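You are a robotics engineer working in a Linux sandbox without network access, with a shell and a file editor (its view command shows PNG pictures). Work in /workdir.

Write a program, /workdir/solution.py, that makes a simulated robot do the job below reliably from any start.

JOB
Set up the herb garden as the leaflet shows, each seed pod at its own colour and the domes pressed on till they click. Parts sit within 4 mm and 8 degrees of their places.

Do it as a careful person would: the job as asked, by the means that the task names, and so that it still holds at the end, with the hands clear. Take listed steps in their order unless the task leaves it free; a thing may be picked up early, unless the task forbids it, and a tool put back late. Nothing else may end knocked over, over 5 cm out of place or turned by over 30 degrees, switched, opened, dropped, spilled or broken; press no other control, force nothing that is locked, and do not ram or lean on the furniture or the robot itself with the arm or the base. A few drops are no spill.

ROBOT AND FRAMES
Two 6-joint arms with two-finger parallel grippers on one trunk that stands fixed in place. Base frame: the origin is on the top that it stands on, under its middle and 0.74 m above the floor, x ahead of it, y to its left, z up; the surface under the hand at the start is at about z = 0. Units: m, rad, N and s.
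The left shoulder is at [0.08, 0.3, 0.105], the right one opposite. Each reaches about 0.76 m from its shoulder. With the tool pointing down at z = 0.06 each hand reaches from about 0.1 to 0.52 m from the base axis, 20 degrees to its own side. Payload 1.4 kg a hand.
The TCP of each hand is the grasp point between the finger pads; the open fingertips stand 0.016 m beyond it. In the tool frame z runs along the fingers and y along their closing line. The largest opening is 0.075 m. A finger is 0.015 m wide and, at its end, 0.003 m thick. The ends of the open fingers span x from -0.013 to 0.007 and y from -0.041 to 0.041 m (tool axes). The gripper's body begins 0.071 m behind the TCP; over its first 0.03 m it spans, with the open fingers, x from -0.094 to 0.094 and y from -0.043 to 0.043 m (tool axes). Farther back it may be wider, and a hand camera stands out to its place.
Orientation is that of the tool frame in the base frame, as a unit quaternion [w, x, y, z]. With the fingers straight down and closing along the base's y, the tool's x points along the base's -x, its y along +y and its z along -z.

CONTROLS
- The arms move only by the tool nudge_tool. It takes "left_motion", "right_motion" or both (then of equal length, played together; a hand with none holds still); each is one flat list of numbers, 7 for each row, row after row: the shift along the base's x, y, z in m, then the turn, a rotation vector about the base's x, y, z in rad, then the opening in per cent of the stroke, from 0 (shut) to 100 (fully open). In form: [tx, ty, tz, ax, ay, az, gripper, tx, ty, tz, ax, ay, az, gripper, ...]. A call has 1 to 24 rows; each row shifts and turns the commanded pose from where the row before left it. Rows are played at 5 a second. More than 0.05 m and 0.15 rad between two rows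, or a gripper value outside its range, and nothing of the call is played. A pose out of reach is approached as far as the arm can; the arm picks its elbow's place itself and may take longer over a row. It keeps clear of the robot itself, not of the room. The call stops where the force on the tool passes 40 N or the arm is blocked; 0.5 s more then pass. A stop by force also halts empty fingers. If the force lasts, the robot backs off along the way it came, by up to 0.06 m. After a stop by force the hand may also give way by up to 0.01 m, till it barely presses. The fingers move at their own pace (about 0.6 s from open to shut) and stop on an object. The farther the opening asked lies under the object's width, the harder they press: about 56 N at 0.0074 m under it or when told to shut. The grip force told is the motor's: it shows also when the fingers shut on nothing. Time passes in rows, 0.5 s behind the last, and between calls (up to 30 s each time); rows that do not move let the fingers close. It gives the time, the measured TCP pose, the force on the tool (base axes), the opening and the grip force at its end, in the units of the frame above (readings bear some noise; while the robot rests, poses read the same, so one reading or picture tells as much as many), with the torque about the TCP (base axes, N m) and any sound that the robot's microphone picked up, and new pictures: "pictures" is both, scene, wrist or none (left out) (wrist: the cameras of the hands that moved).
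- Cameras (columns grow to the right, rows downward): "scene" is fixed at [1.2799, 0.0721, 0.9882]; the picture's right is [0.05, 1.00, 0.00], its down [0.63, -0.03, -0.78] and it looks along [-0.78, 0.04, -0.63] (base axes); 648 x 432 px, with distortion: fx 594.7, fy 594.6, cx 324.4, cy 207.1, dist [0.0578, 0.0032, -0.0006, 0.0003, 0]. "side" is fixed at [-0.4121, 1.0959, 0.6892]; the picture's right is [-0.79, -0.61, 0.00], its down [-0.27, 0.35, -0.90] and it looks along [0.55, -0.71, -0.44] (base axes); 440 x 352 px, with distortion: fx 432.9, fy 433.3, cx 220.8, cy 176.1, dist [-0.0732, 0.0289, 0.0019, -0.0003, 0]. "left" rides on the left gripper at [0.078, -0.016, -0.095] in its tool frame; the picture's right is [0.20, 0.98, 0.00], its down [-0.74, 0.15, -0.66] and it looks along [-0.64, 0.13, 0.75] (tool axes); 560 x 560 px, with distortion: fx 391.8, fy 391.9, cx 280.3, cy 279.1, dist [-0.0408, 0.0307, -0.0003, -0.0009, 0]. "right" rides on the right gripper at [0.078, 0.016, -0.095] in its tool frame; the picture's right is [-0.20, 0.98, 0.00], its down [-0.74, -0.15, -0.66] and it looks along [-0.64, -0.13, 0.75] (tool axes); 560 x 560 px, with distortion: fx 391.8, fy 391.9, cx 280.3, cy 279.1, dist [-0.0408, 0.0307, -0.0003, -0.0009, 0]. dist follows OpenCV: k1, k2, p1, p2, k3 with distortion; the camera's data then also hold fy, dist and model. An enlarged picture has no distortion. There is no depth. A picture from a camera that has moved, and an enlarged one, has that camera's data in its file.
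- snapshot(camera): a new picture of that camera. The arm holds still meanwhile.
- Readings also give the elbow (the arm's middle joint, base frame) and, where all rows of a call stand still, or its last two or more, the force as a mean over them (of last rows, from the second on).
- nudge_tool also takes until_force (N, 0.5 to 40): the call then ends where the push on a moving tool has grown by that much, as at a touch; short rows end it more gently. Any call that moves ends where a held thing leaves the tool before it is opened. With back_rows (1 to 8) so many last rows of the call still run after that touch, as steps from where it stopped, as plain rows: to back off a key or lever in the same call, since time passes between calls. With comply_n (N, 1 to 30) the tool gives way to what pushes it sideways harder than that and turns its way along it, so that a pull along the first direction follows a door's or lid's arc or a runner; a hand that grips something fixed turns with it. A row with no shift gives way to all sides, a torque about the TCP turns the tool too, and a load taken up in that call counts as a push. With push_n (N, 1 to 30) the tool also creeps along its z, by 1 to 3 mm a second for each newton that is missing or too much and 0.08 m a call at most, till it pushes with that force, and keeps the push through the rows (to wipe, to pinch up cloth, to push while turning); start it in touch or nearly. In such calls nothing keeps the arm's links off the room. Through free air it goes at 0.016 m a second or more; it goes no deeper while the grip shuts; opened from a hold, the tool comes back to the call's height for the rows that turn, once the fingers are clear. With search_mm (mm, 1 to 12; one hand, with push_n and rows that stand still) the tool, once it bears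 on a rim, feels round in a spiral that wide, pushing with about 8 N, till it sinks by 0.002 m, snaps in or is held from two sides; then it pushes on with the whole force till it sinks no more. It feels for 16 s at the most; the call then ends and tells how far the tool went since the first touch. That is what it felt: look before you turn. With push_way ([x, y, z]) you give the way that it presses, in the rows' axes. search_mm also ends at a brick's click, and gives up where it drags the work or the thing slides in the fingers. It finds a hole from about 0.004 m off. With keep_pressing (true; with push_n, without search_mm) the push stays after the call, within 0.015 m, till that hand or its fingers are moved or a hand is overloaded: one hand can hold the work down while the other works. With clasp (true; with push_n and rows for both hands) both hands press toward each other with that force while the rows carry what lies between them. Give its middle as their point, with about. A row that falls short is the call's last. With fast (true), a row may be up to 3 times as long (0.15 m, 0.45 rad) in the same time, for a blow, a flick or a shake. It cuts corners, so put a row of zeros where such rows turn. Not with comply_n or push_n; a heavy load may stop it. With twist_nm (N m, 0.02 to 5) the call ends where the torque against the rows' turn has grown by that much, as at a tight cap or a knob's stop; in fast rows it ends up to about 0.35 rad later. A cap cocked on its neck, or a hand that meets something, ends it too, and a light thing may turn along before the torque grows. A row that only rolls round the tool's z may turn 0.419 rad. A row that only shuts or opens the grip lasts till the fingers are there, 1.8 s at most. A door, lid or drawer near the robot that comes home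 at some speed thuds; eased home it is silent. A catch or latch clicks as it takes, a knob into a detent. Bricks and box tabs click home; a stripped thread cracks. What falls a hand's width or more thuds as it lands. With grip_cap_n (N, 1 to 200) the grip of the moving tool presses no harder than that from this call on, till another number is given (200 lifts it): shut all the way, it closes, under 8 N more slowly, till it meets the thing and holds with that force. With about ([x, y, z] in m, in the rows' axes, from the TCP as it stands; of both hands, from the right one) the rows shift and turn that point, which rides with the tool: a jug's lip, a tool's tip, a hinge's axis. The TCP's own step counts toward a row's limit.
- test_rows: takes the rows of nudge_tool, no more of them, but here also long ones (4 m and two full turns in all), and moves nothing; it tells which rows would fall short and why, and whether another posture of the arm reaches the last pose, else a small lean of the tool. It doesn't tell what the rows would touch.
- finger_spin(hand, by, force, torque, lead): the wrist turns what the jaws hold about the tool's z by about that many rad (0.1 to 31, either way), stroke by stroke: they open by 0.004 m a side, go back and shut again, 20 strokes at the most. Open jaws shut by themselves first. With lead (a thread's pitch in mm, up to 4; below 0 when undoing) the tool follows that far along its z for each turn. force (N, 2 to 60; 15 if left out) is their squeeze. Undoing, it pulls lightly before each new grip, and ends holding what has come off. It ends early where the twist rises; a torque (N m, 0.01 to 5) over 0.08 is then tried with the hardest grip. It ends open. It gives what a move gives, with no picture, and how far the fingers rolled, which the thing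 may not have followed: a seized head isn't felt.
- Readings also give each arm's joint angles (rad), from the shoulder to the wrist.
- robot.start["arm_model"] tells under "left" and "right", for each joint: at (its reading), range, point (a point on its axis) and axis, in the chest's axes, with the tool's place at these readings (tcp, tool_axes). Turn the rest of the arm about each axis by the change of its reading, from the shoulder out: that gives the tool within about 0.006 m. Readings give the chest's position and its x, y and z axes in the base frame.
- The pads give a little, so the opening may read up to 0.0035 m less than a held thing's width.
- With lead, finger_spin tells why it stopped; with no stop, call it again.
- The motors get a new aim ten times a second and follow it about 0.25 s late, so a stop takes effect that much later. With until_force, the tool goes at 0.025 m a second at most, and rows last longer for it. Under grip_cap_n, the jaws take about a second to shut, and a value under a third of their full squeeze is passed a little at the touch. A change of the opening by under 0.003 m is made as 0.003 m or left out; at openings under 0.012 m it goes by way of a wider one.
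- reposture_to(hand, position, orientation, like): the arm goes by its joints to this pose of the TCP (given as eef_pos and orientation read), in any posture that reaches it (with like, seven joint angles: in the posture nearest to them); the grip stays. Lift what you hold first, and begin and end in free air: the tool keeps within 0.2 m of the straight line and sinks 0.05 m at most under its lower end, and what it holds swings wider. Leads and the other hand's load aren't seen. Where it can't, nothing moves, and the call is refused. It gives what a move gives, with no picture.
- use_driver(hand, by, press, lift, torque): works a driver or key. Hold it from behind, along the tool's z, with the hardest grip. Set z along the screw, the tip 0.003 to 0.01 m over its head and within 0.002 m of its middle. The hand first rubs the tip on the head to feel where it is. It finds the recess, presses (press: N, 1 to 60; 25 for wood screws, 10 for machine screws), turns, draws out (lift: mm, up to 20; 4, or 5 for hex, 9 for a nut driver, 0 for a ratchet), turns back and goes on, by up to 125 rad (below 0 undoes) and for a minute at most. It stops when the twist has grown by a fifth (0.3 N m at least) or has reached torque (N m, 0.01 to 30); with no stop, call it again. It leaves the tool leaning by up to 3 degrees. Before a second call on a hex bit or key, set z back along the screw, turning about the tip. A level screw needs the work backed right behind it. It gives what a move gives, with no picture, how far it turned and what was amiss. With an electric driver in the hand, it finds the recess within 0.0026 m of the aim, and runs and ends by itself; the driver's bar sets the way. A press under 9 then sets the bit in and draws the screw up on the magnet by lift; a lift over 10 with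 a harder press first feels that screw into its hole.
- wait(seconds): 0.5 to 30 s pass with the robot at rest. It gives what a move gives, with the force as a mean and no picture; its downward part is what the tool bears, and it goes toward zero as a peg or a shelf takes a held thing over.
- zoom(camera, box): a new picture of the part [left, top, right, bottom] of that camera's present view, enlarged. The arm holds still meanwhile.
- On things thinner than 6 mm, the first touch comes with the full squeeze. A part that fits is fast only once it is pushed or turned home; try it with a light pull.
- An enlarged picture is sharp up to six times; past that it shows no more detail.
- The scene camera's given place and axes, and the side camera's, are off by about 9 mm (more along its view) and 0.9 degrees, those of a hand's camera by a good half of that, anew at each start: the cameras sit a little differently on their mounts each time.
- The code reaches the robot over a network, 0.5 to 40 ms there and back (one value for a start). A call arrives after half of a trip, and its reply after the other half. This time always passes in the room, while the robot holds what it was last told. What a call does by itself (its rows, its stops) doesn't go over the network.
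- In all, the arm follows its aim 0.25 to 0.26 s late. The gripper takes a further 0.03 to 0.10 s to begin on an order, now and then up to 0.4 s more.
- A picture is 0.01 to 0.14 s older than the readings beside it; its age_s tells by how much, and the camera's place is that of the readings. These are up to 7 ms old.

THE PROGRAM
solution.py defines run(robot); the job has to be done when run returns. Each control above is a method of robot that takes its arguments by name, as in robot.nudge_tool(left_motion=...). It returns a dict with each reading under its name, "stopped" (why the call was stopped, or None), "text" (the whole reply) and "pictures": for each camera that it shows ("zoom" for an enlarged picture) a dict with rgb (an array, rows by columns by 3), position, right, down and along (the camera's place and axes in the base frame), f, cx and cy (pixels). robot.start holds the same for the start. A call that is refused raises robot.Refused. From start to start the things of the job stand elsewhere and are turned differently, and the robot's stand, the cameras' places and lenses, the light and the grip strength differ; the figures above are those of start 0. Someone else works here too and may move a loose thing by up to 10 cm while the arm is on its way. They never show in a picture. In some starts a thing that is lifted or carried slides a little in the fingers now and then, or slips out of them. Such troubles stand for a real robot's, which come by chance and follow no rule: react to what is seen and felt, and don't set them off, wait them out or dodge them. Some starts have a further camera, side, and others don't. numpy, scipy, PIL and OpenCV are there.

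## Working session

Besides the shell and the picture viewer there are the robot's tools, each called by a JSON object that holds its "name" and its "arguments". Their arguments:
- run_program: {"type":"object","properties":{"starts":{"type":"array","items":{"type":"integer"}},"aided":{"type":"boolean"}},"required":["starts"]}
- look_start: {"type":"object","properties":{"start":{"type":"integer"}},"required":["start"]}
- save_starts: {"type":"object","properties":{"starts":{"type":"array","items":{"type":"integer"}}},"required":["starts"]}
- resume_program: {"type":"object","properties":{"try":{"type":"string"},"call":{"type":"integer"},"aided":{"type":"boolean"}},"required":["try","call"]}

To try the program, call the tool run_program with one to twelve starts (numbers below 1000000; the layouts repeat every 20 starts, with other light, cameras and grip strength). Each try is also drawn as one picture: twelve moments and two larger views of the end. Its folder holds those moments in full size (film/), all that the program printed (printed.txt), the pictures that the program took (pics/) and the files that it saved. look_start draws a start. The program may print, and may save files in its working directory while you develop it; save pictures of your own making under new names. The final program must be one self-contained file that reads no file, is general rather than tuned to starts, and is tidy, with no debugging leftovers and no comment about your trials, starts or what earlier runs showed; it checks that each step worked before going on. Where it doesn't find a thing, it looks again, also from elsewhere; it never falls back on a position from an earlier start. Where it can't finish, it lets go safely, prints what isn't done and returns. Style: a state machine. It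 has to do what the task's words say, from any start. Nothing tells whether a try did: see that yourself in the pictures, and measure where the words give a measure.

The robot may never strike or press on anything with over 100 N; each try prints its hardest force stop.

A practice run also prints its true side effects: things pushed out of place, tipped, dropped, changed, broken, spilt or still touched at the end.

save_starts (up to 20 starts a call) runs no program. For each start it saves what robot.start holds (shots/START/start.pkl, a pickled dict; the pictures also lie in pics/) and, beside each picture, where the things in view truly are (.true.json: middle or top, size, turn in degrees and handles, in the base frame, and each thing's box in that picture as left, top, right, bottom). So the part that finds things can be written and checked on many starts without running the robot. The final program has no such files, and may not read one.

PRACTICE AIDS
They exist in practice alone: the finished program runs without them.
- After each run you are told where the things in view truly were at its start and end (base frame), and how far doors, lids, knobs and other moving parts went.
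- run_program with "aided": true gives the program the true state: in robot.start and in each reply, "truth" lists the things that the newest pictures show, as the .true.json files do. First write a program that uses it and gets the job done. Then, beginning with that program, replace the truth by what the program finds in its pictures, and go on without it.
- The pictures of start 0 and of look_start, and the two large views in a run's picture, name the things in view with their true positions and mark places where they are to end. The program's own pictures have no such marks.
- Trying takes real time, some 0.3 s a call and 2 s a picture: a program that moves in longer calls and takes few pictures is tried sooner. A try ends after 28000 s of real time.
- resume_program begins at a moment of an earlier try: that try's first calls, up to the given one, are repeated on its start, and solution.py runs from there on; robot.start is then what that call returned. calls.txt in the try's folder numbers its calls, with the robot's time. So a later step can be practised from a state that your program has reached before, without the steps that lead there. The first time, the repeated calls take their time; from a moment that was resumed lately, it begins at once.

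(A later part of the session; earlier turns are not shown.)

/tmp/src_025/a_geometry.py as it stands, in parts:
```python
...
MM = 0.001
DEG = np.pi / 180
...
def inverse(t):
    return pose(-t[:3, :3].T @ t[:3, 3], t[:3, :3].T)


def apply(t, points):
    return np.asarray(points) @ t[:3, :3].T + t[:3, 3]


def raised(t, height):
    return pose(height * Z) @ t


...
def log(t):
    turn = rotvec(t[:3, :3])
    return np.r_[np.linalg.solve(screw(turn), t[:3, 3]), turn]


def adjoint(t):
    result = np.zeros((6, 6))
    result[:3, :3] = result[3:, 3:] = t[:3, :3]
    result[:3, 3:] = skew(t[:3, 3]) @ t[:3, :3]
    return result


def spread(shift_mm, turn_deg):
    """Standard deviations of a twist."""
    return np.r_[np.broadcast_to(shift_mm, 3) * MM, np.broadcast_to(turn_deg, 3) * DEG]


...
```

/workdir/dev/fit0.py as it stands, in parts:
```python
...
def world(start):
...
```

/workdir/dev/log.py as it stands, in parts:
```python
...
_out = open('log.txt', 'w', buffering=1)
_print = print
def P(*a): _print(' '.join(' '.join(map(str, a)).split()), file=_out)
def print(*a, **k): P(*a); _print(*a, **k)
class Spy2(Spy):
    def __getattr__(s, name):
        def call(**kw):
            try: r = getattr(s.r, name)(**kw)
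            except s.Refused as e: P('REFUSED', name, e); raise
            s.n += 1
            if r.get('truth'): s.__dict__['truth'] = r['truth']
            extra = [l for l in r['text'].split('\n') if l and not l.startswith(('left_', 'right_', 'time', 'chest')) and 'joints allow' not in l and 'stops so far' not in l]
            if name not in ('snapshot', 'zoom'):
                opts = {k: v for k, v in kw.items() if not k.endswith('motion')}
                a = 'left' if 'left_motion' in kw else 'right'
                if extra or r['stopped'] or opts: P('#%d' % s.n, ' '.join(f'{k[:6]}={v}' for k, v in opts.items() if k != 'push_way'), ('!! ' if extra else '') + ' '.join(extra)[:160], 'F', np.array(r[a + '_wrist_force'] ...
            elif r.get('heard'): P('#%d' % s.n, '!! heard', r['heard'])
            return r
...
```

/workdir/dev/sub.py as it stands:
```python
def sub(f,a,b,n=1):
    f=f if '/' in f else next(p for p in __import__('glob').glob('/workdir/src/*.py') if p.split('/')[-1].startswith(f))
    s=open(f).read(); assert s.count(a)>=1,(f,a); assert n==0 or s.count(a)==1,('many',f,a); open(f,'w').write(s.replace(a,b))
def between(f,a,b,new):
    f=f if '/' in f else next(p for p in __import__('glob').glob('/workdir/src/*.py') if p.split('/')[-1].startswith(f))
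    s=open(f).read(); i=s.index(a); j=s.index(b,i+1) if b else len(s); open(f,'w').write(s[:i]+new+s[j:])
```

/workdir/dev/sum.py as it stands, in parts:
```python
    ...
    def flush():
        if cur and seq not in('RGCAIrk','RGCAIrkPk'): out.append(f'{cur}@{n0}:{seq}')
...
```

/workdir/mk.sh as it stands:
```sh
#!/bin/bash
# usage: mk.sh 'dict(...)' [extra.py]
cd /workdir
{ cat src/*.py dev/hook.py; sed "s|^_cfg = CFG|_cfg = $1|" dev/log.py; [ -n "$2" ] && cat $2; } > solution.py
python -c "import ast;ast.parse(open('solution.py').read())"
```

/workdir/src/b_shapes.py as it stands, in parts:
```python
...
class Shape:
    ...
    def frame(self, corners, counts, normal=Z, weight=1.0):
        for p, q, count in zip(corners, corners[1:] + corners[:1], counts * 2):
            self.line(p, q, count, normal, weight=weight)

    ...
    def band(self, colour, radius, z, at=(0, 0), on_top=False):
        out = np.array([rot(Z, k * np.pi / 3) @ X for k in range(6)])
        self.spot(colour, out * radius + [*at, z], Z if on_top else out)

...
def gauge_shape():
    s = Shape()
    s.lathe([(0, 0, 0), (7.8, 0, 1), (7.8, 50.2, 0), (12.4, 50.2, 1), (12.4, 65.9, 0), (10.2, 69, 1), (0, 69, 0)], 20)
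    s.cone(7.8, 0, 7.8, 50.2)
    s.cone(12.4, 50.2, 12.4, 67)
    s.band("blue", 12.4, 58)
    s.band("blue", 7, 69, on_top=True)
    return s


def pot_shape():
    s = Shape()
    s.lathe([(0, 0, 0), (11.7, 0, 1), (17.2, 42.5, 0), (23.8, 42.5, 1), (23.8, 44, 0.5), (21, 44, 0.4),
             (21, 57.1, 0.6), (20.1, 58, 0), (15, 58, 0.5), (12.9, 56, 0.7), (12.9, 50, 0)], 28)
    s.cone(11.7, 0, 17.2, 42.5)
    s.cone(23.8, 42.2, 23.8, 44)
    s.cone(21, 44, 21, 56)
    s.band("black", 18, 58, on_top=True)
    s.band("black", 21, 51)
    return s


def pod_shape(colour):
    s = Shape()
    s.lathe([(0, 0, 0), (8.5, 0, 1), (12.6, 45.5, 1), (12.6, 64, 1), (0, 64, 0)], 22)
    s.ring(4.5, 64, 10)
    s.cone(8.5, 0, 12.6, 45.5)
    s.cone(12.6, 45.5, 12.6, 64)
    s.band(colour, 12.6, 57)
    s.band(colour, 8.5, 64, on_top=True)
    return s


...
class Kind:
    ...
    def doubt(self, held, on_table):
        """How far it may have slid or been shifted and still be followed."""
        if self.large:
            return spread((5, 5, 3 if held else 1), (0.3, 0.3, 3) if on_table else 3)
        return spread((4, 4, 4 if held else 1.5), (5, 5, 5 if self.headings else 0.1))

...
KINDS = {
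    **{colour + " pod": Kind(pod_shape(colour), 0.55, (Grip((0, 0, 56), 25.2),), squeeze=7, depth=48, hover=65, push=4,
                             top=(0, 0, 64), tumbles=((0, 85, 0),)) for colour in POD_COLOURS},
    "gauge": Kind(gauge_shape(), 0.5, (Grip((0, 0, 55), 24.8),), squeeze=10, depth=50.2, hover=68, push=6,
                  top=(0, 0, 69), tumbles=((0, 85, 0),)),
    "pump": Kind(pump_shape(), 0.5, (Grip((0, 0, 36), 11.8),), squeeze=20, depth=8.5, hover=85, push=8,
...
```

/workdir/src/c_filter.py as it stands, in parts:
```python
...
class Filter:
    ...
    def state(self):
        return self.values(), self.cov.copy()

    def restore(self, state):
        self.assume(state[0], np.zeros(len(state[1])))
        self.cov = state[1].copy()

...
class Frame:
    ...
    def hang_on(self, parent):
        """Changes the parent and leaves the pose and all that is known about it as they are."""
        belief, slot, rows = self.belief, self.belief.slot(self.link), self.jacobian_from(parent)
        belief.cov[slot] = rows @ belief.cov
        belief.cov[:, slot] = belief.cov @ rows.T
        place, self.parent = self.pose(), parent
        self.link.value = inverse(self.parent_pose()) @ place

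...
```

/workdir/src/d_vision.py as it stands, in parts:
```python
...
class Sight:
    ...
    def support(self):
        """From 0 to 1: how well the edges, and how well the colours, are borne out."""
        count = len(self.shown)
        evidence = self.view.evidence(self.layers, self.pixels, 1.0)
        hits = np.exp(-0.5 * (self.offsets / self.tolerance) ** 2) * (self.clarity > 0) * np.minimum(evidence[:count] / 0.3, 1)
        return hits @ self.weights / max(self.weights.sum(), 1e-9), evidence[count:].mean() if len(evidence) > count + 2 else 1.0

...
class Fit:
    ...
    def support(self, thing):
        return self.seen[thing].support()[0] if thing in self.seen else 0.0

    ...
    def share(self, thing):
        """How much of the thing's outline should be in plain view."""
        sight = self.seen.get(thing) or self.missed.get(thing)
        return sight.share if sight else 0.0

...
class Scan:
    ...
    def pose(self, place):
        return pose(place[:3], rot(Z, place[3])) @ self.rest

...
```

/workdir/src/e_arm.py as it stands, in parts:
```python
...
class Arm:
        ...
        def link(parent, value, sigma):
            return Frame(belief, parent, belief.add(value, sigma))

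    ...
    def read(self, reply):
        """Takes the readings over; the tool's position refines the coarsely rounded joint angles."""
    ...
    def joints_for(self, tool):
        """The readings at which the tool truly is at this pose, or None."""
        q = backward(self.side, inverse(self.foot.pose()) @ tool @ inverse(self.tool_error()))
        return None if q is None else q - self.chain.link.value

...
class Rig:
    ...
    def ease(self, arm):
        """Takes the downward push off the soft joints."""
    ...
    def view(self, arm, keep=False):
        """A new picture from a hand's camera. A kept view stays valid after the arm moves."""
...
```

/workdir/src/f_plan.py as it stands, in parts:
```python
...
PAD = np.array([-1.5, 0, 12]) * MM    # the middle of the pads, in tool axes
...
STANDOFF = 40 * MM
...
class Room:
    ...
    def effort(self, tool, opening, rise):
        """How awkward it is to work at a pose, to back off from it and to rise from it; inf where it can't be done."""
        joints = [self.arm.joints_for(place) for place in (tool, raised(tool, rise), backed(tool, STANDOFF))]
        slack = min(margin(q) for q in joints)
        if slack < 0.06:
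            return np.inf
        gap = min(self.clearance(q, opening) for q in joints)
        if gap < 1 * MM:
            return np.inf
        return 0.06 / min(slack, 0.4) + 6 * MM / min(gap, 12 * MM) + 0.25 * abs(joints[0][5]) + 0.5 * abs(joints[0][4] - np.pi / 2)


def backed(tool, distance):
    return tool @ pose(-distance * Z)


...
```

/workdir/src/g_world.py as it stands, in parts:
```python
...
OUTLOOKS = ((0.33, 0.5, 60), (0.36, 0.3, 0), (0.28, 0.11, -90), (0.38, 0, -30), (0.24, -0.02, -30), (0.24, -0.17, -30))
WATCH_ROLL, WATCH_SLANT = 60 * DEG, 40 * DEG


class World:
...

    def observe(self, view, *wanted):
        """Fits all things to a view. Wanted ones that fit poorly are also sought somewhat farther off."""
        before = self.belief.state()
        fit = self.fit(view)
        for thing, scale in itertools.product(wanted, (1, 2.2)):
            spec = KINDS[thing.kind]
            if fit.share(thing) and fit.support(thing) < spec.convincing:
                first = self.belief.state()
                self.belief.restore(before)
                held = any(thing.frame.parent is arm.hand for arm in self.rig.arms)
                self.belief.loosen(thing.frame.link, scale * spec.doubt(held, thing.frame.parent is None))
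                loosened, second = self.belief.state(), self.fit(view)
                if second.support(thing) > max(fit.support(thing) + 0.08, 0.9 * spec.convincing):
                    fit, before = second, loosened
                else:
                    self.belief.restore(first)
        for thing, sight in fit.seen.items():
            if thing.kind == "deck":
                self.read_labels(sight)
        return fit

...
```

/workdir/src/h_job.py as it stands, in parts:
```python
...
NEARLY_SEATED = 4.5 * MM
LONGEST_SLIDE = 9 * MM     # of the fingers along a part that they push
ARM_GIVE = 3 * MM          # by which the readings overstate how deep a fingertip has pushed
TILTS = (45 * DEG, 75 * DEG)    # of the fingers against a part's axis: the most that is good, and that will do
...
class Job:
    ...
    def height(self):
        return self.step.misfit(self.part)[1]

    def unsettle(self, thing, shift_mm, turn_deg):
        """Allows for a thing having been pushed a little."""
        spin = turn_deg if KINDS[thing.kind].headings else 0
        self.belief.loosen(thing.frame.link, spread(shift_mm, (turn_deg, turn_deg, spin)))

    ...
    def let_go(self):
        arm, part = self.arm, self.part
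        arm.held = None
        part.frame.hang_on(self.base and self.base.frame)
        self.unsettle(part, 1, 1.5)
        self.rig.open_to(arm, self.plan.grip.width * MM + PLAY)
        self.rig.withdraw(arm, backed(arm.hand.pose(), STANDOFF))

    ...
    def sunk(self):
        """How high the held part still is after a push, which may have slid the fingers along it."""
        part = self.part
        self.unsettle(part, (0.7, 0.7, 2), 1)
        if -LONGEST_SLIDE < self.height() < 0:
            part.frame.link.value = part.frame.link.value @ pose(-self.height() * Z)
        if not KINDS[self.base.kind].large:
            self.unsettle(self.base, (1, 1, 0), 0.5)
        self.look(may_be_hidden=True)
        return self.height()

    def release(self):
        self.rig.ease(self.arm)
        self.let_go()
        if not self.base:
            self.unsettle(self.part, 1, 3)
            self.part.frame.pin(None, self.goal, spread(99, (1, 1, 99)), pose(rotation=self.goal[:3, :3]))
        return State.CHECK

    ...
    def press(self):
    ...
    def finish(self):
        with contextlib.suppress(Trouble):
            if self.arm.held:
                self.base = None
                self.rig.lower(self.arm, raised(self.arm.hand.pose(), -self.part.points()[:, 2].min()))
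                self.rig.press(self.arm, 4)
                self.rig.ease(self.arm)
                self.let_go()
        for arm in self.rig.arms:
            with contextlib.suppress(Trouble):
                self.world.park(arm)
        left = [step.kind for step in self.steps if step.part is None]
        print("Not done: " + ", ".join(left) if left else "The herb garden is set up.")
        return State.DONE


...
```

View /workdir/pics/a.png

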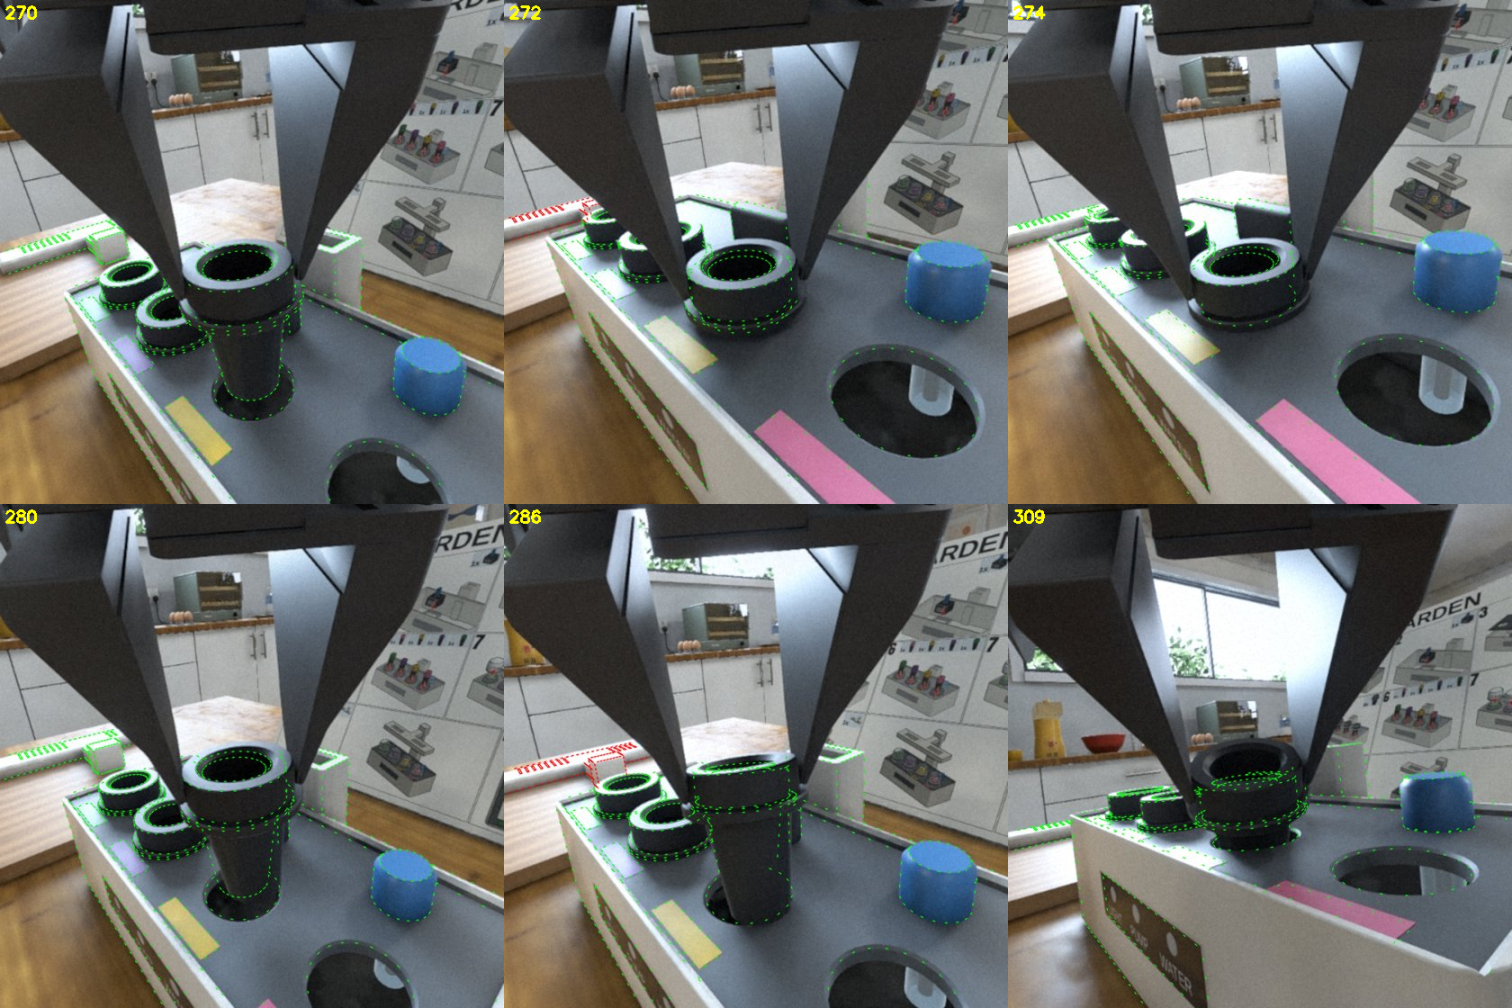

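```bash
cd /workdir && cat src/a_geometry.py src/c_filter.py; ls runs/028_start15/pics | sed -n '1,6p'; cat dev/lib.py
```

```text
"""Sets up the herb garden as its leaflet shows.

The parts are found and followed by fitting their outlines to the pictures. A Kalman filter keeps
their poses together with the errors of the arms and cameras. A state machine (Job) takes the parts
in the leaflet's order, checks every step in the pictures, and repeats or looks again where needed.
"""
import contextlib
import copy
import functools
import itertools
import math
from dataclasses import dataclass
from enum import Enum, auto

import cv2
import numpy as np
from scipy.optimize import linear_sum_assignment
from scipy.spatial import ConvexHull
from scipy.spatial.transform import Rotation

MM = 0.001
DEG = np.pi / 180
X, Y, Z = np.eye(3)


# ----------------------------------------------------------------------------------------------
# Poses: 4x4 matrices. Twists: a shift and a rotation vector.

def unit(v):
    v = np.asarray(v, float)
    return v / np.maximum(np.linalg.norm(v, axis=-1, keepdims=True), 1e-12)


def skew(v):
    return np.array([[0, -v[2], v[1]], [v[2], 0, -v[0]], [-v[1], v[0], 0]])


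def rot(axis, angle):
    k = skew(axis)
    return np.eye(3) + np.sin(angle) * k + (1 - np.cos(angle)) * k @ k


def rotvec(rotation):
    return Rotation.from_matrix(rotation).as_rotvec()


def pose(position=(0, 0, 0), rotation=np.eye(3)):
    result = np.eye(4)
    result[:3, :3], result[:3, 3] = rotation, position
    return result


def inverse(t):
    return pose(-t[:3, :3].T @ t[:3, 3], t[:3, :3].T)


def apply(t, points):
    return np.asarray(points) @ t[:3, :3].T + t[:3, 3]


def raised(t, height):
    return pose(height * Z) @ t


def heading(t):
    return np.arctan2(t[1, 0] - t[0, 1], t[0, 0] + t[1, 1])


def lean(t):
    return np.arccos(np.clip(t[2, 2], -1, 1))


def screw(turn):
    angle, k = max(np.linalg.norm(turn), 1e-4), skew(turn)
    return np.eye(3) + (1 - np.cos(angle)) / angle ** 2 * k + (angle - np.sin(angle)) / angle ** 3 * k @ k


def exp(twist):
    return pose(screw(twist[3:]) @ twist[:3], Rotation.from_rotvec(twist[3:]).as_matrix())


def log(t):
    turn = rotvec(t[:3, :3])
    return np.r_[np.linalg.solve(screw(turn), t[:3, 3]), turn]


def adjoint(t):
    result = np.zeros((6, 6))
    result[:3, :3] = result[3:, 3:] = t[:3, :3]
    result[:3, 3:] = skew(t[:3, 3]) @ t[:3, :3]
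    return result


def spread(shift_mm, turn_deg):
    """Standard deviations of a twist."""
    return np.r_[np.broadcast_to(shift_mm, 3) * MM, np.broadcast_to(turn_deg, 3) * DEG]


# ----------------------------------------------------------------------------------------------
# Kinematics of an arm, in the frame of its own foot. side is +1 for the left arm, -1 for the right.

SIDES = {"left": 1, "right": -1}
SHOULDER = np.array([0.02, 0, 0.105])
UPPER_ARM, FOREARM, WRIST = 0.264, np.array([0.245, 0, 0.06]), 0.074
TOOL = np.array([0.044, 0, 0.1663])
DOWN = np.diag([-1.0, 1, -1])
JOINTS_LOW = np.array([-2.583, -1.536, 0.49, -1.536, 0.035, -2.059])
JOINTS_HIGH = np.array([3.019, 2.059, 2.52, 1.536, 3.107, 2.059])


def foot(side):
    return pose((0.06, 0.3 * side, 0))


def forward(side, q):
    """The tool's pose, a point on each joint's axis, and the axes."""
    swing = rot(Z, -side * q[0])
    shoulder = swing @ SHOULDER
    elbow = shoulder + swing @ rot(Y, q[1]) @ Z * UPPER_ARM
    wrist = elbow + swing @ rot(Y, q[1] + q[2] - np.pi / 2) @ FOREARM
    pitch = swing @ rot(Y, q[1] + q[2] + q[3] - np.pi)
    knuckle = wrist - pitch @ Z * WRIST
    tool = pitch @ rot(X, side * (q[4] - np.pi / 2)) @ rot(Z, side * q[5]) @ DOWN
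    points = np.array([np.zeros(3), shoulder, elbow, wrist, knuckle, knuckle])
    axes = np.array([-side * Z, swing @ Y, swing @ Y, swing @ Y, side * pitch @ X, -side * tool @ Z])
    return pose(knuckle + tool @ TOOL, tool), points, axes


def joint_twists(side, q):
    _, points, axes = forward(side, q)
    return np.hstack([np.cross(points, axes), axes]).T


def tool_slopes(side, q):
    """How the tool's position changes with each joint."""
    return (adjoint(pose(-forward(side, q)[0][:3, 3])) @ joint_twists(side, q))[:3]


def backward(side, tool):
    """The joint angles for a pose of the tool, or None if it is too far."""
    knuckle = tool[:3, 3] - tool[:3, :3] @ TOOL
    swing = np.arctan2(knuckle[1], knuckle[0])
    m = rot(Z, -swing) @ tool[:3, :3] @ DOWN
    pitch = np.arctan2(m[0, 2], m[2, 2])
    out = np.hypot(*knuckle[:2]) - SHOULDER[0] + WRIST * np.sin(pitch)
    up = knuckle[2] - SHOULDER[2] + WRIST * np.cos(pitch)
    a, b, d = UPPER_ARM, np.linalg.norm(FOREARM), np.hypot(out, up)
    if not 0.05 < d < a + b:
        return None
    shoulder = np.arctan2(out, up) - np.arccos((a * a + d * d - b * b) / (2 * a * d))
    elbow = np.pi - np.arccos((a * a + b * b - d * d) / (2 * a * b)) + np.arctan2(FOREARM[2], FOREARM[0])
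    return np.array([-side * swing, shoulder, elbow, pitch + np.pi - shoulder - elbow,
                     np.pi / 2 - side * np.arcsin(m[1, 2]), side * np.arctan2(m[1, 0], m[1, 1])])


def margin(q):
    """How far the joints stay from their limits."""
    return -1.0 if q is None else min((q - JOINTS_LOW).min(), (JOINTS_HIGH - q).min())


def pointing(azimuth, tilt):
    """The tool's rotation with the fingers tilted from straight down toward an azimuth."""
    return rot(Z, azimuth) @ rot(Y, -tilt) @ DOWN


# ----------------------------------------------------------------------------------------------
# What is believed about the world: a tree of frames whose links are unknowns of one Kalman filter.

class Unknown:
    """Six uncertain numbers: a pose, or the offsets of an arm's joints."""

    def __init__(self, value):
        self.value = value

    def corrected(self, value, step):
        self.value = value + step if value.ndim == 1 else value @ exp(step)


class Filter:
    def __init__(self):
        self.unknowns, self.cov = [], np.zeros((0, 0))

    def slot(self, unknown):
        start = 6 * self.unknowns.index(unknown)
        return slice(start, start + 6)

    def add(self, value, sigma):
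        self.unknowns.append(Unknown(value))
        self.cov = np.pad(self.cov, (0, 6))
        self.loosen(self.unknowns[-1], sigma)
        return self.unknowns[-1]

    def remove(self, unknown):
        slot = self.slot(unknown)
        self.cov = np.delete(np.delete(self.cov, slot, 0), slot, 1)
        self.unknowns.remove(unknown)

    def loosen(self, unknown, sigma, keep=1.0):
        """Adds doubt to an unknown; keep below 1 also forgets part of what was learnt about it."""
        slot = self.slot(unknown)
        self.cov[slot] *= keep
        self.cov[:, slot] *= keep
        self.cov[slot, slot] += np.diag(np.square(sigma))

    def values(self):
        return [unknown.value for unknown in self.unknowns]

    def state(self):
        return self.values(), self.cov.copy()

    def restore(self, state):
        self.assume(state[0], np.zeros(len(state[1])))
        self.cov = state[1].copy()

    def assume(self, values, step):
        for unknown, value, part in zip(self.unknowns, values, step.reshape(-1, 6)):
            unknown.corrected(value, part)

    def measure(self, jacobian, residual, sigma):
        reach = self.cov @ jacobian.T
        gain = reach @ np.linalg.inv(jacobian @ reach + np.diag(np.square(sigma)))
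        self.assume(self.values(), gain @ residual)
        self.shrink(gain @ reach.T)

    def shrink(self, amount):
        self.cov = self.cov - (amount + amount.T) / 2


class Frame:
    """A pose that hangs on its parent's by an unknown."""

    def __init__(self, belief, parent, link):
        self.belief, self.parent, self.link = belief, parent, link

    def parent_pose(self):
        return self.parent.pose() if self.parent else np.eye(4)

    def pose(self):
        return self.parent_pose() @ self.link.value

    def twists(self):
        return adjoint(self.pose())

    def jacobian(self):
        """How the pose moves, as a twist in the world, with the filter's unknowns."""
        result = self.parent.jacobian() if self.parent else np.zeros((6, len(self.belief.cov)))
        result[:, self.belief.slot(self.link)] += self.twists()
        return result

    def jacobian_from(self, other):
        """How the pose moves relative to another frame, as a twist in its own axes."""
        return adjoint(inverse(self.pose())) @ (self.jacobian() - (other.jacobian() if other else 0))

    def hang_on(self, parent):
        """Changes the parent and leaves the pose and all that is known about it as they are."""
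        belief, slot, rows = self.belief, self.belief.slot(self.link), self.jacobian_from(parent)
        belief.cov[slot] = rows @ belief.cov
        belief.cov[:, slot] = belief.cov @ rows.T
        place, self.parent = self.pose(), parent
        self.link.value = inverse(self.parent_pose()) @ place

    def put(self, parent, local, sigma):
        """Starts anew at a pose relative to a parent."""
        self.parent, self.link.value = parent, local
        self.belief.loosen(self.link, sigma, keep=0.0)

    def pin(self, other, local, sigma, axes=np.eye(4)):
        """Takes it as measured that the pose relative to another frame is this one; axes lead to those of sigma."""
        relative = inverse(other.pose()) @ self.pose() if other else self.pose()
        self.belief.measure(adjoint(axes) @ self.jacobian_from(other), adjoint(axes) @ log(inverse(relative) @ local), sigma)

    def turn_round(self):
        """Takes a thing that looks the same both ways to face the other way."""
        half_turn, slot = pose(rotation=rot(Z, np.pi)), self.belief.slot(self.link)
        self.link.value = self.link.value @ half_turn
        self.belief.cov[slot] = adjoint(half_turn) @ self.belief.cov[slot]
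        self.belief.cov[:, slot] = self.belief.cov[:, slot] @ adjoint(half_turn).T

    def hangs_on(self, other):
        return self is other or (self.parent is not None and self.parent.hangs_on(other))


class JointFrame(Frame):
    """The tool on an arm's foot, at joint readings that are off by unknown offsets."""

    def __init__(self, belief, parent, link, side, joints):
        super().__init__(belief, parent, link)
        self.side, self.joints = side, joints

    def pose(self):
        return self.parent_pose() @ forward(self.side, self.joints + self.link.value)[0]

    def twists(self):
        return adjoint(self.parent_pose()) @ joint_twists(self.side, self.joints + self.link.value)


@dataclass(eq=False)
class Thing:
    kind: str
    shape: Shape
    frame: Frame
    found: bool = False

    def points(self):
        return apply(self.frame.pose(), self.shape.points())

    def middle(self):
        return apply(self.frame.pose(), self.shape.extent()[0])


class Solids:
    """Convex solids in the world, for lines of sight and for clearance."""

    def __init__(self, placed_shapes):
        solids = [planes @ inverse(place) for place, shape in placed_shapes for planes in shape.solids]
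        solids = solids or [np.array([[0, 0, 1.0, 1.0]])]
        self.planes = np.vstack(solids)
        self.starts = np.cumsum([0] + [len(planes) for planes in solids[:-1]])

    def heights(self, points):
        return points @ self.planes[:, :3].T + self.planes[:, 3]

    def distance(self, points):
        return np.maximum.reduceat(self.heights(points), self.starts, axis=1).min(1)

    def hide(self, eye, points, grown):
        """Whether the solids, grown by so much, lie between the eye and each point."""
        if len(points) > 1000:
            return np.concatenate([self.hide(eye, half, grown) for half in np.array_split(points, 2)])
        height = self.heights(points) - grown
        slope = self.heights(eye) - grown - height
        crossing = -height / np.where(np.abs(slope) < 1e-12, 1e-12, slope)
        enter = np.maximum.reduceat(np.where(slope < 0, crossing, 0), self.starts, axis=1)
        leave = np.minimum.reduceat(np.where(slope < 0, 1, crossing), self.starts, axis=1)
        return (np.maximum(enter, 0) < np.minimum(leave, 1)).any(1)


000_left.json
000_left.png
000_right.json
000_right.png
000_scene.json
000_scene.png
import sys,glob,pickle,json,time
sys.path.insert(0,'/workdir/dev')
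from sheet import sheet
for _f in sorted(glob.glob('/workdir/src/*.py')): exec(compile(open(_f).read(),_f,'exec'))
exec(open('/workdir/dev/hook.py').read())
def drawfit(fit,scale=1,flip=None):
    im=cv2.resize(fit.view.rgb,None,fx=scale,fy=scale,interpolation=cv2.INTER_CUBIC)
    for group,c in((fit.seen,(0,255,0)),(fit.missed,(255,0,0))):
        for s in group.values():
            for u,n in zip((s.pixels+.5)*scale-.5,s.normals):
                t=n[::-1]*[1,-1]*1.5; cv2.line(im,tuple(((u-t)*16).round().astype(int)),tuple(((u+t)*16).round().astype(int)),c,1,cv2.LINE_AA,4)
    return im[::-1,::-1] if (im.shape[0]==im.shape[1] if flip is None else flip) else im
def report(fit):
    return ' '.join(f"{'' if g is fit.seen else '!'}{t.kind.split()[0]}:{s.support()[0]:.2f}/{s.support()[1]:.1f}/{s.share:.1f}" for g in(fit.seen,fit.missed) for t,s in g.items())
def xyzh(T): return np.r_[T[:3,3]*1e3,heading(T)/DEG].round().astype(int)
class Fake:
    def __init__(s,start): s.start=pickle.load(open(f'/workdir/shots/{start}/start.pkl','rb'))
```

```bash
cd /workdir && python - <<'E'
exec(open('/workdir/dev/sub.py').read())
sub('c','''    def loosen(self, unknown, sigma, keep=1.0):
        """Adds doubt to an unknown; keep below 1 also forgets part of what was learnt about it."""
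        slot = self.slot(unknown)
        self.cov[slot] *= keep
        self.cov[:, slot] *= keep
        self.cov[slot, slot] += np.diag(np.square(sigma))
''','''    def loosen(self, unknown, sigma, keep=1.0, pivot=(0, 0, 0)):
        """Adds doubt to an unknown, with turns about a pivot; keep below 1 also forgets part of what was learnt about it."""
        slot, root = self.slot(unknown), adjoint(pose(pivot)) * sigma
        self.cov[slot] *= keep
        self.cov[:, slot] *= keep
        self.cov[slot, slot] += root @ root.T
''')
between('g','    def observe(self, view, *wanted):','        for thing, sight in fit.seen.items():','''    def hold_on(self, thing):
        """The point of a thing that lies between the pads, or None if it is in no hand."""
        held = any(thing.frame.parent is arm.hand for arm in self.rig.arms)
        return apply(inverse(thing.frame.link.value), PAD) if held else None

    def loosen(self, thing, sigma):
        hold = self.hold_on(thing)
        self.belief.loosen(thing.frame.link, sigma, pivot=np.zeros(3) if hold is None else hold)

    def observe(self, view, *wanted):
        """Fits all things to a view. Wanted ones that fit poorly are also sought somewhat farther off."""
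        before, holds = self.belief.state(), {thing: self.hold_on(thing) for thing in wanted}
        fit = self.fit(view)
        for thing, scale in itertools.product(wanted, (1, 2.2)):
            spec, held = KINDS[thing.kind], holds[thing] is not None
            if fit.share(thing) and fit.support(thing) < spec.convincing:
                first = self.belief.state()
                self.belief.restore(before)
                self.loosen(thing, scale * spec.doubt(held, thing.frame.parent is None))
                loosened, second = self.belief.state(), self.fit(view)
                likely = not held or np.linalg.norm((self.hold_on(thing) - holds[thing]) / LONGEST_SLIDES) < 1
                if likely and second.support(thing) > max(fit.support(thing) + 0.08, 0.9 * spec.convincing):
                    fit, before = second, loosened
                else:
                    self.belief.restore(first)
''')
sub('g',"WATCH_ROLL, WATCH_SLANT = 60 * DEG, 40 * DEG\n","WATCH_ROLL, WATCH_SLANT = 60 * DEG, 40 * DEG\nLONGEST_SLIDES = np.array([7, 7, 10]) * MM    # of the fingers on a part that they still hold, along its axes\n")
sub('h',"LONGEST_SLIDE = 9 * MM     # of the fingers along a part that they push\n","")
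sub('h',"if -LONGEST_SLIDE < self.height() < 0:","if 0 < -self.height() < LONGEST_SLIDES[2]:")
sub('h',"self.belief.loosen(thing.frame.link, spread(shift_mm, (turn_deg, turn_deg, spin)))","self.world.loosen(thing, spread(shift_mm, (turn_deg, turn_deg, spin)))")
sub('b',"        return spread((4, 4, 4 if held else 1.5), (5, 5, 5 if self.headings else 0.1))","        return spread((2, 2, 3.5) if held else (4, 4, 1.5), np.array([1, 1, bool(self.headings) or 0.02]) * (7 if held else 5))")
sub('b','''    s.band("black", 21, 51)
''','''    for z in (47, 51, 55):
        s.band("black", 21, z)
''')
sub('b','''    s.band(colour, 12.6, 57)
''','''    for z in (56.5, 60.5):
        s.band(colour, 12.6, z)
''')
sub('b','''    s.band("blue", 12.4, 58)
''','''    for z in (55, 61):
        s.band("blue", 12.4, z)
''')
sub('f',"""        joints = [self.arm.joints_for(place) for place in (tool, raised(tool, rise), backed(tool, STANDOFF))]
""","""        joints = [self.arm.joints_for(place) for place in (tool, raised(tool, rise + 10 * MM), backed(tool, STANDOFF))]
""")
sub('h','''    def release(self):
        self.rig.ease(self.arm)
        self.let_go()
''','''    def release(self):
        self.let_go()
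''')
sub('h','''        arm, part = self.arm, self.part
        arm.held = None
        part.frame.hang_on(self.base and self.base.frame)
        self.unsettle(part, 1, 1.5)
''','''        arm, part, level = self.arm, self.part, self.part.frame.pose()[2, 3]
        self.rig.ease(arm)
        arm.held = None
        part.frame.hang_on(self.base and self.base.frame)
        part.frame.link.value = raised(part.frame.link.value, min(level - part.frame.pose()[2, 3], 0) / 2)
        self.unsettle(part, (1, 1, 1.5), 1.5)
''')
sub('h','''                self.rig.press(self.arm, 4)
                self.rig.ease(self.arm)
''','''                self.rig.press(self.arm, 4)
''')
s=open('dev/log.py').read()
s=s.replace("""            if r.get('truth'): s.__dict__['truth'] = r['truth']
""","""            if r.get('truth'): s.__dict__['truth'] = r['truth']
            pickle.dump((s.n, name, {**r, 'pictures': {k: {**v, 'rgb': None} for k, v in (r.get('pictures') or {}).items()}}), _rec); _rec.flush()
""").replace("_print = print\n","_print = print; _rec = open('replies.pkl', 'wb')\n")
open('dev/log.py','w').write(s)
E
grep -n "LONGEST_SLIDE" src/*.py; ./mk.sh "dict(draw=1,save=('CHOOSE',),limit=8)"; cat dev/sv2.py | head -30; df -h /workdir | tail -1
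```

```text
src/g_world.py:9:LONGEST_SLIDES = np.array([7, 7, 10]) * MM    # of the fingers on a part that they still hold, along its axes
src/g_world.py:100:                likely = not held or np.linalg.norm((self.hold_on(thing) - holds[thing]) / LONGEST_SLIDES) < 1
src/h_job.py:386:        if 0 < -self.height() < LONGEST_SLIDES[2]:
exec(open('/workdir/dev/sv.py').read().split("if __name__")[0])
import collections
for run in sys.argv[1:]:
    w,views=survey_views(run); t0=time.time()
    for kind in KINDS: w.discover(kind,views)
    odd=[f"{t.kind}{xyzh(t.frame.pose())}" for t in w.things if not KINDS[t.kind].large and min(abs(t.frame.pose()[0,3]-x) for x in {'dome':(.235,),'pot':(.385,)}.get(t.kind,(.309,) if 'pod' in t.kind else (.463,)))>.014]
    print(run,'%.0fs'%(time.time()-t0),len(w.things),'missing',[t.kind for t in w.everything if not t.found],'odd',odd,flush=True)
/dev/vda        252G  7.1G   75G   9% /
```

```bash
cd /workdir && python - <<'E'
exec(open('/workdir/dev/sub.py').read())
sub('h',"min(level - part.frame.pose()[2, 3], 0) / 2)","min(level - part.frame.pose()[2, 3], 0))")
E
ls -d runs/*start14* runs/028*; (timeout 500 python dev/sv2.py 028_start15 028_start18 028_start0 &  timeout 500 python dev/sv2.py 028_start3 028_start19 030_start10; wait)
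```

```text
runs/021_start14
runs/022_start14
runs/023_start14
runs/028_start0
runs/028_start15
runs/028_start17
runs/028_start18
runs/028_start19
runs/028_start3
runs/028_start7
runs/028_start9
028_start15 39s 18 missing [] odd []
028_start3 40s 18 missing [] odd []
028_start18 46s 18 missing [] odd []
028_start19 45s 18 missing [] odd []Traceback (most recent call last):
  File "/workdir/dev/sv2.py", line 4, in <module>
    w,views=survey_views(run); t0=time.time()
            ~~~~~~~~~~~~^^^^^
  File "<string>", line 9, in survey_views
AttributeError: 'NoneType' object has no attribute 'group'
Traceback (most recent call last):
  File "/workdir/dev/sv2.py", line 4, in <module>
    w,views=survey_views(run); t0=time.time()
            ~~~~~~~~~~~~^^^^^
  File "<string>", line 9, in survey_views
AttributeError: 'NoneType' object has no attribute 'group'
```

{"name": "run_program", "arguments": {"starts": [101,104,108,112,114,116]}}

```text
start 101: the program ran to its end; ended at 1275 s after 777 calls; force stops 0; side effects: none; picture: runs/031_start101/film.png
truly, at the start (base frame, m): herb garden tank middle [0.324, 0.176, 0.053], turned -89.0 degrees; water pump middle [0.463, -0.06, 0.043], turned -90.0 degrees; growing deck middle [0.318, 0.411, 0.03], turned 1.0 degrees; water gauge middle [0.463, -0.15, 0.039], turned -90.0 degrees; net pot middle [0.385, -0.042, 0.033], turned -90.0 degrees; basil seed pod middle [0.309, -0.166, 0.036], turned -90.0 degrees; net pot middle [0.385, -0.104, 0.033], turned -90.0 degrees; thyme seed pod middle [0.309, -0.042, 0.036], turned -90.0 degrees; net pot middle [0.385, -0.166, 0.033], turned -90.0 degrees; dill seed pod middle [0.309, -0.228, 0.036], turned -90.0 degrees; net pot middle [0.385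, -0.228, 0.033], turned -90.0 degrees; chive seed pod middle [0.309, -0.104, 0.036], turned -90.0 degrees; lamp post middle [0.463, -0.228, 0.077], turned -90.0 degrees; grow lamp middle [0.316, 0.545, 0.033], turned -179.0 degrees; pod dome middle [0.235, -0.042, 0.037], turned -90.0 degrees; pod dome middle [0.235, -0.104, 0.037], turned -90.0 degrees
truly, at the end (base frame, m): herb garden tank middle [0.324, 0.176, 0.053], turned -89.0 degrees; growing deck middle [0.31, 0.175, 0.08], turned -89.0 degrees; water gauge middle [0.342, 0.091, 0.057], turned -45.0 degrees; net pot middle [0.292, 0.269, 0.059], turned -92.0 degrees; basil seed pod middle [0.291, 0.269, 0.066], turned -31.0 degrees; net pot middle [0.294, 0.205, 0.059], turned -57.0 degrees; thyme seed pod middle [0.293, 0.205, 0.066], turned -44.0 degrees; net pot middle [0.294, 0.143, 0.059], turned -52.0 degrees; dill seed pod middle [0.293, 0.142, 0.066], turned -41.0 degrees; net pot middle [0.295, 0.077, 0.059], turned -29.0 degrees; chive seed pod middle [0.294, 0.077, 0.066], turned -81.0 degrees; lamp post middle [0.381, 0.177, 0.138], turned 91.0 degrees; grow lamp middle [0.33, 0.177, 0.197], turned -89.0 degrees; pod dome middle [0.292, 0.269, 0.097], turned -30.0 degrees; pod dome middle [0.294, 0.205, 0.097], turned -74.0 degrees; pod dome middle [0.294, 0.143, 0.097], turned -60.0 degrees
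The herb garden is set up.

start 104: the program ran to its end; ended at 1308 s after 805 calls; force stops 0; side effects: none; picture: runs/031_start104/film.png
truly, at the start (base frame, m): herb garden tank middle [0.354, 0.159, 0.053], turned -91.0 degrees; water pump middle [0.463, -0.06, 0.043], turned -90.0 degrees; growing deck middle [0.321, 0.396, 0.03], turned -3.0 degrees; water gauge middle [0.463, -0.15, 0.039], turned -90.0 degrees; net pot middle [0.385, -0.042, 0.033], turned -90.0 degrees; basil seed pod middle [0.309, -0.166, 0.036], turned -90.0 degrees; net pot middle [0.385, -0.104, 0.033], turned -90.0 degrees; thyme seed pod middle [0.309, -0.042, 0.036], turned -90.0 degrees; net pot middle [0.385, -0.166, 0.033], turned -90.0 degrees; dill seed pod middle [0.309, -0.228, 0.036], turned -90.0 degrees; net pot middle [0.385, -0.228, 0.033], turned -90.0 degrees; chive seed pod middle [0.309, -0.104, 0.036], turned -90.0 degrees; lamp post middle [0.463, -0.228, 0.077], turned -90.0 degrees; grow lamp middle [0.328, 0.53, 0.033], turned 177.0 degrees; pod dome middle [0.235, -0.042, 0.037], turned -90.0 degrees; pod dome middle [0.235, -0.104, 0.037], turned -90.0 degrees
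truly, at the end (base frame, m): herb garden tank middle [0.354, 0.159, 0.053], turned -91.0 degrees; water pump middle [0.369, 0.222, 0.036], turned -91.0 degrees; growing deck middle [0.34, 0.159, 0.08], turned -91.0 degrees; water gauge middle [0.369, 0.073, 0.057], turned -46.0 degrees; net pot middle [0.326, 0.254, 0.059], turned -17.0 degrees; basil seed pod middle [0.327, 0.254, 0.066], turned -40.0 degrees; net pot middle [0.324, 0.19, 0.059], turned -61.0 degrees; thyme seed pod middle [0.323, 0.19, 0.066], turned -61.0 degrees; net pot middle [0.324, 0.127, 0.059], turned -58.0 degrees; dill seed pod middle [0.324, 0.128, 0.066], turned -49.0 degrees; net pot middle [0.322, 0.062, 0.059], turned -47.0 degrees; chive seed pod middle [0.322, 0.063, 0.066], turned -58.0 degrees; lamp post middle [0.411, 0.158, 0.138], turned 89.0 degrees; grow lamp middle [0.36, 0.16, 0.197], turned -91.0 degrees; pod dome middle [0.326, 0.254, 0.097], turned -32.0 degrees; pod dome middle [0.324, 0.19, 0.097], turned -75.0 degrees
The herb garden is set up.

start 108: the program ran to its end; ended at 1302 s after 787 calls; force stops 0; side effects: none; picture: runs/031_start108/film.png
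truly, at the start (base frame, m): herb garden tank middle [0.34, 0.167, 0.053], turned -99.0 degrees; water pump middle [0.463, -0.06, 0.043], turned -90.0 degrees; growing deck middle [0.306, 0.405, 0.03], turned -3.0 degrees; water gauge middle [0.463, -0.15, 0.039], turned -90.0 degrees; net pot middle [0.385, -0.042, 0.033], turned -90.0 degrees; basil seed pod middle [0.309, -0.166, 0.036], turned -90.0 degrees; net pot middle [0.385, -0.104, 0.033], turned -90.0 degrees; thyme seed pod middle [0.309, -0.042, 0.036], turned -90.0 degrees; net pot middle [0.385, -0.166, 0.033], turned -90.0 degrees; dill seed pod middle [0.309, -0.228, 0.036], turned -90.0 degrees; net pot middle [0.385, -0.228, 0.033], turned -90.0 degrees; chive seed pod middle [0.309, -0.104, 0.036], turned -90.0 degrees; lamp post middle [0.463, -0.228, 0.077], turned -90.0 degrees; grow lamp middle [0.313, 0.539, 0.033], turned 177.0 degrees; pod dome middle [0.235, -0.042, 0.037], turned -90.0 degrees; pod dome middle [0.235, -0.104, 0.037], turned -90.0 degrees
truly, at the end (base frame, m): herb garden tank middle [0.341, 0.167, 0.053], turned -99.0 degrees; water pump middle [0.364, 0.228, 0.036], turned -98.0 degrees; growing deck middle [0.327, 0.169, 0.08], turned -99.0 degrees; water gauge middle [0.345, 0.081, 0.057], turned -56.0 degrees; net pot middle [0.326, 0.265, 0.059], turned -28.0 degrees; basil seed pod middle [0.326, 0.264, 0.066], turned -47.0 degrees; net pot middle [0.316, 0.202, 0.059], turned -68.0 degrees; thyme seed pod middle [0.316, 0.202, 0.066], turned -58.0 degrees; net pot middle [0.307, 0.139, 0.059], turned -79.0 degrees; dill seed pod middle [0.306, 0.14, 0.066], turned -43.0 degrees; net pot middle [0.298, 0.077, 0.059], turned -40.0 degrees; chive seed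 pod middle [0.297, 0.077, 0.066], turned -74.0 degrees; lamp post middle [0.396, 0.158, 0.138], turned 81.0 degrees; grow lamp middle [0.346, 0.166, 0.197], turned -99.0 degrees; pod dome middle [0.326, 0.265, 0.097], turned -11.0 degrees; pod dome middle [0.316, 0.202, 0.097], turned -69.0 degrees
The herb garden is set up.

start 112: the program ran to its end; ended at 1442 s after 756 calls; force stops 0; side effects: none; picture: runs/031_start112/film.png
truly, at the start (base frame, m): herb garden tank middle [0.325, 0.159, 0.053], turned -95.0 degrees; water pump middle [0.463, -0.06, 0.043], turned -90.0 degrees; growing deck middle [0.337, 0.376, 0.03], turned 1.0 degrees; water gauge middle [0.463, -0.15, 0.039], turned -90.0 degrees; net pot middle [0.385, -0.042, 0.033], turned -90.0 degrees; basil seed pod middle [0.309, -0.166, 0.036], turned -90.0 degrees; net pot middle [0.385, -0.104, 0.033], turned -90.0 degrees; thyme seed pod middle [0.309, -0.042, 0.036], turned -90.0 degrees; net pot middle [0.385, -0.166, 0.033], turned -90.0 degrees; dill seed pod middle [0.309, -0.228, 0.036], turned -90.0 degrees; net pot middle [0.385, -0.228, 0.033], turned -90.0 degrees; chive seed pod middle [0.309, -0.104, 0.036], turned -90.0 degrees; lamp post middle [0.463, -0.228, 0.077], turned -90.0 degrees; grow lamp middle [0.334, 0.511, 0.033], turned -179.0 degrees; pod dome middle [0.235, -0.042, 0.037], turned -90.0 degrees; pod dome middle [0.235, -0.104, 0.037], turned -90.0 degrees
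truly, at the end (base frame, m): herb garden tank middle [0.325, 0.159, 0.053], turned -95.0 degrees; water pump middle [0.344, 0.221, 0.036], turned -95.0 degrees; growing deck middle [0.311, 0.16, 0.08], turned -96.0 degrees; water gauge middle [0.333, 0.073, 0.057], turned -51.0 degrees; net pot middle [0.305, 0.256, 0.059], turned -20.0 degrees; basil seed pod middle [0.305, 0.255, 0.066], turned -35.0 degrees; net pot middle [0.298, 0.192, 0.059], turned -64.0 degrees; thyme seed pod middle [0.296, 0.192, 0.066], turned -65.0 degrees; net pot middle [0.291, 0.13, 0.059], turned -82.0 degrees; dill seed pod middle [0.29, 0.131, 0.066], turned -51.0 degrees; net pot middle [0.285, 0.066, 0.059], turned -41.0 degrees; chive seed pod middle [0.284, 0.066, 0.066], turned -92.0 degrees; lamp post middle [0.463, -0.228, 0.077], turned -90.0 degrees; grow lamp middle [0.334, 0.511, 0.033], turned -179.0 degrees; pod dome middle [0.305, 0.256, 0.097], turned -22.0 degrees; pod dome middle [0.298, 0.192, 0.097], turned -79.0 degrees
Not done: dome, post, lamp

start 114: the program ran to its end; ended at 1465 s after 913 calls; force stops 0; side effects: none; picture: runs/031_start114/film.png
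truly, at the start (base frame, m): herb garden tank middle [0.346, 0.149, 0.053], turned -92.0 degrees; water pump middle [0.463, -0.06, 0.043], turned -90.0 degrees; growing deck middle [0.324, 0.36, 0.03], turned 0.0 degrees; water gauge middle [0.463, -0.15, 0.039], turned -90.0 degrees; net pot middle [0.385, -0.042, 0.033], turned -90.0 degrees; basil seed pod middle [0.309, -0.166, 0.036], turned -90.0 degrees; net pot middle [0.385, -0.104, 0.033], turned -90.0 degrees; thyme seed pod middle [0.309, -0.042, 0.036], turned -90.0 degrees; net pot middle [0.385, -0.166, 0.033], turned -90.0 degrees; dill seed pod middle [0.309, -0.228, 0.036], turned -90.0 degrees; net pot middle [0.385, -0.228, 0.033], turned -90.0 degrees; chive seed pod middle [0.309, -0.104, 0.036], turned -90.0 degrees; lamp post middle [0.463, -0.228, 0.077], turned -90.0 degrees; grow lamp middle [0.325, 0.494, 0.033], turned 180.0 degrees; pod dome middle [0.235, -0.042, 0.037], turned -90.0 degrees; pod dome middle [0.235, -0.104, 0.037], turned -90.0 degrees
truly, at the end (base frame, m): herb garden tank middle [0.346, 0.149, 0.053], turned -92.0 degrees; water pump middle [0.361, 0.212, 0.036], turned -92.0 degrees; growing deck middle [0.332, 0.148, 0.08], turned -92.0 degrees; water gauge middle [0.361, 0.063, 0.057], turned -122.0 degrees; net pot middle [0.319, 0.244, 0.059], turned -20.0 degrees; basil seed pod middle [0.318, 0.243, 0.066], turned -31.0 degrees; net pot middle [0.316, 0.18, 0.059], turned -63.0 degrees; thyme seed pod middle [0.315, 0.18, 0.066], turned -63.0 degrees; net pot middle [0.316, 0.116, 0.059], turned -80.0 degrees; dill seed pod middle [0.315, 0.118, 0.066], turned -48.0 degrees; net pot middle [0.315, 0.053, 0.059], turned -35.0 degrees; chive seed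 pod middle [0.315, 0.052, 0.066], turned -83.0 degrees; lamp post middle [0.403, 0.147, 0.138], turned 88.0 degrees; grow lamp middle [0.352, 0.148, 0.197], turned -92.0 degrees; pod dome middle [0.319, 0.244, 0.097], turned 16.0 degrees; pod dome middle [0.316, 0.18, 0.097], turned -92.0 degrees
The herb garden is set up.

start 116: the program ran to its end; ended at 1320 s after 838 calls; force stops 0; side effects: none; picture: runs/031_start116/film.png
truly, at the start (base frame, m): herb garden tank middle [0.346, 0.17, 0.053], turned -93.0 degrees; water pump middle [0.463, -0.06, 0.043], turned -90.0 degrees; growing deck middle [0.337, 0.384, 0.03], turned 1.0 degrees; water gauge middle [0.463, -0.15, 0.039], turned -90.0 degrees; net pot middle [0.385, -0.042, 0.033], turned -90.0 degrees; basil seed pod middle [0.309, -0.166, 0.036], turned -90.0 degrees; net pot middle [0.385, -0.104, 0.033], turned -90.0 degrees; thyme seed pod middle [0.309, -0.042, 0.036], turned -90.0 degrees; net pot middle [0.385, -0.166, 0.033], turned -90.0 degrees; dill seed pod middle [0.309, -0.228, 0.036], turned -90.0 degrees; net pot middle [0.385, -0.228, 0.033], turned -90.0 degrees; chive seed pod middle [0.309, -0.104, 0.036], turned -90.0 degrees; lamp post middle [0.463, -0.228, 0.077], turned -90.0 degrees; grow lamp middle [0.334, 0.519, 0.033], turned -179.0 degrees; pod dome middle [0.235, -0.042, 0.037], turned -90.0 degrees; pod dome middle [0.235, -0.104, 0.037], turned -90.0 degrees
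truly, at the end (base frame, m): herb garden tank middle [0.346, 0.17, 0.053], turned -93.0 degrees; water pump middle [0.363, 0.234, 0.036], turned -93.0 degrees; growing deck middle [0.333, 0.17, 0.08], turned -93.0 degrees; water gauge middle [0.36, 0.083, 0.057], turned -77.0 degrees; net pot middle [0.322, 0.267, 0.059], turned -18.0 degrees; basil seed pod middle [0.323, 0.266, 0.066], turned -53.0 degrees; net pot middle [0.318, 0.202, 0.059], turned -63.0 degrees; thyme seed pod middle [0.318, 0.202, 0.066], turned -55.0 degrees; net pot middle [0.316, 0.138, 0.059], turned -54.0 degrees; dill seed pod middle [0.315, 0.138, 0.066], turned -62.0 degrees; net pot middle [0.312, 0.075, 0.059], turned -28.0 degrees; chive seed pod middle [0.312, 0.074, 0.066], turned -64.0 degrees; lamp post middle [0.403, 0.167, 0.138], turned 87.0 degrees; grow lamp middle [0.352, 0.17, 0.197], turned -93.0 degrees; pod dome middle [0.322, 0.267, 0.097], turned -18.0 degrees; pod dome middle [0.318, 0.202, 0.097], turned -77.0 degrees
The herb garden is set up.
```

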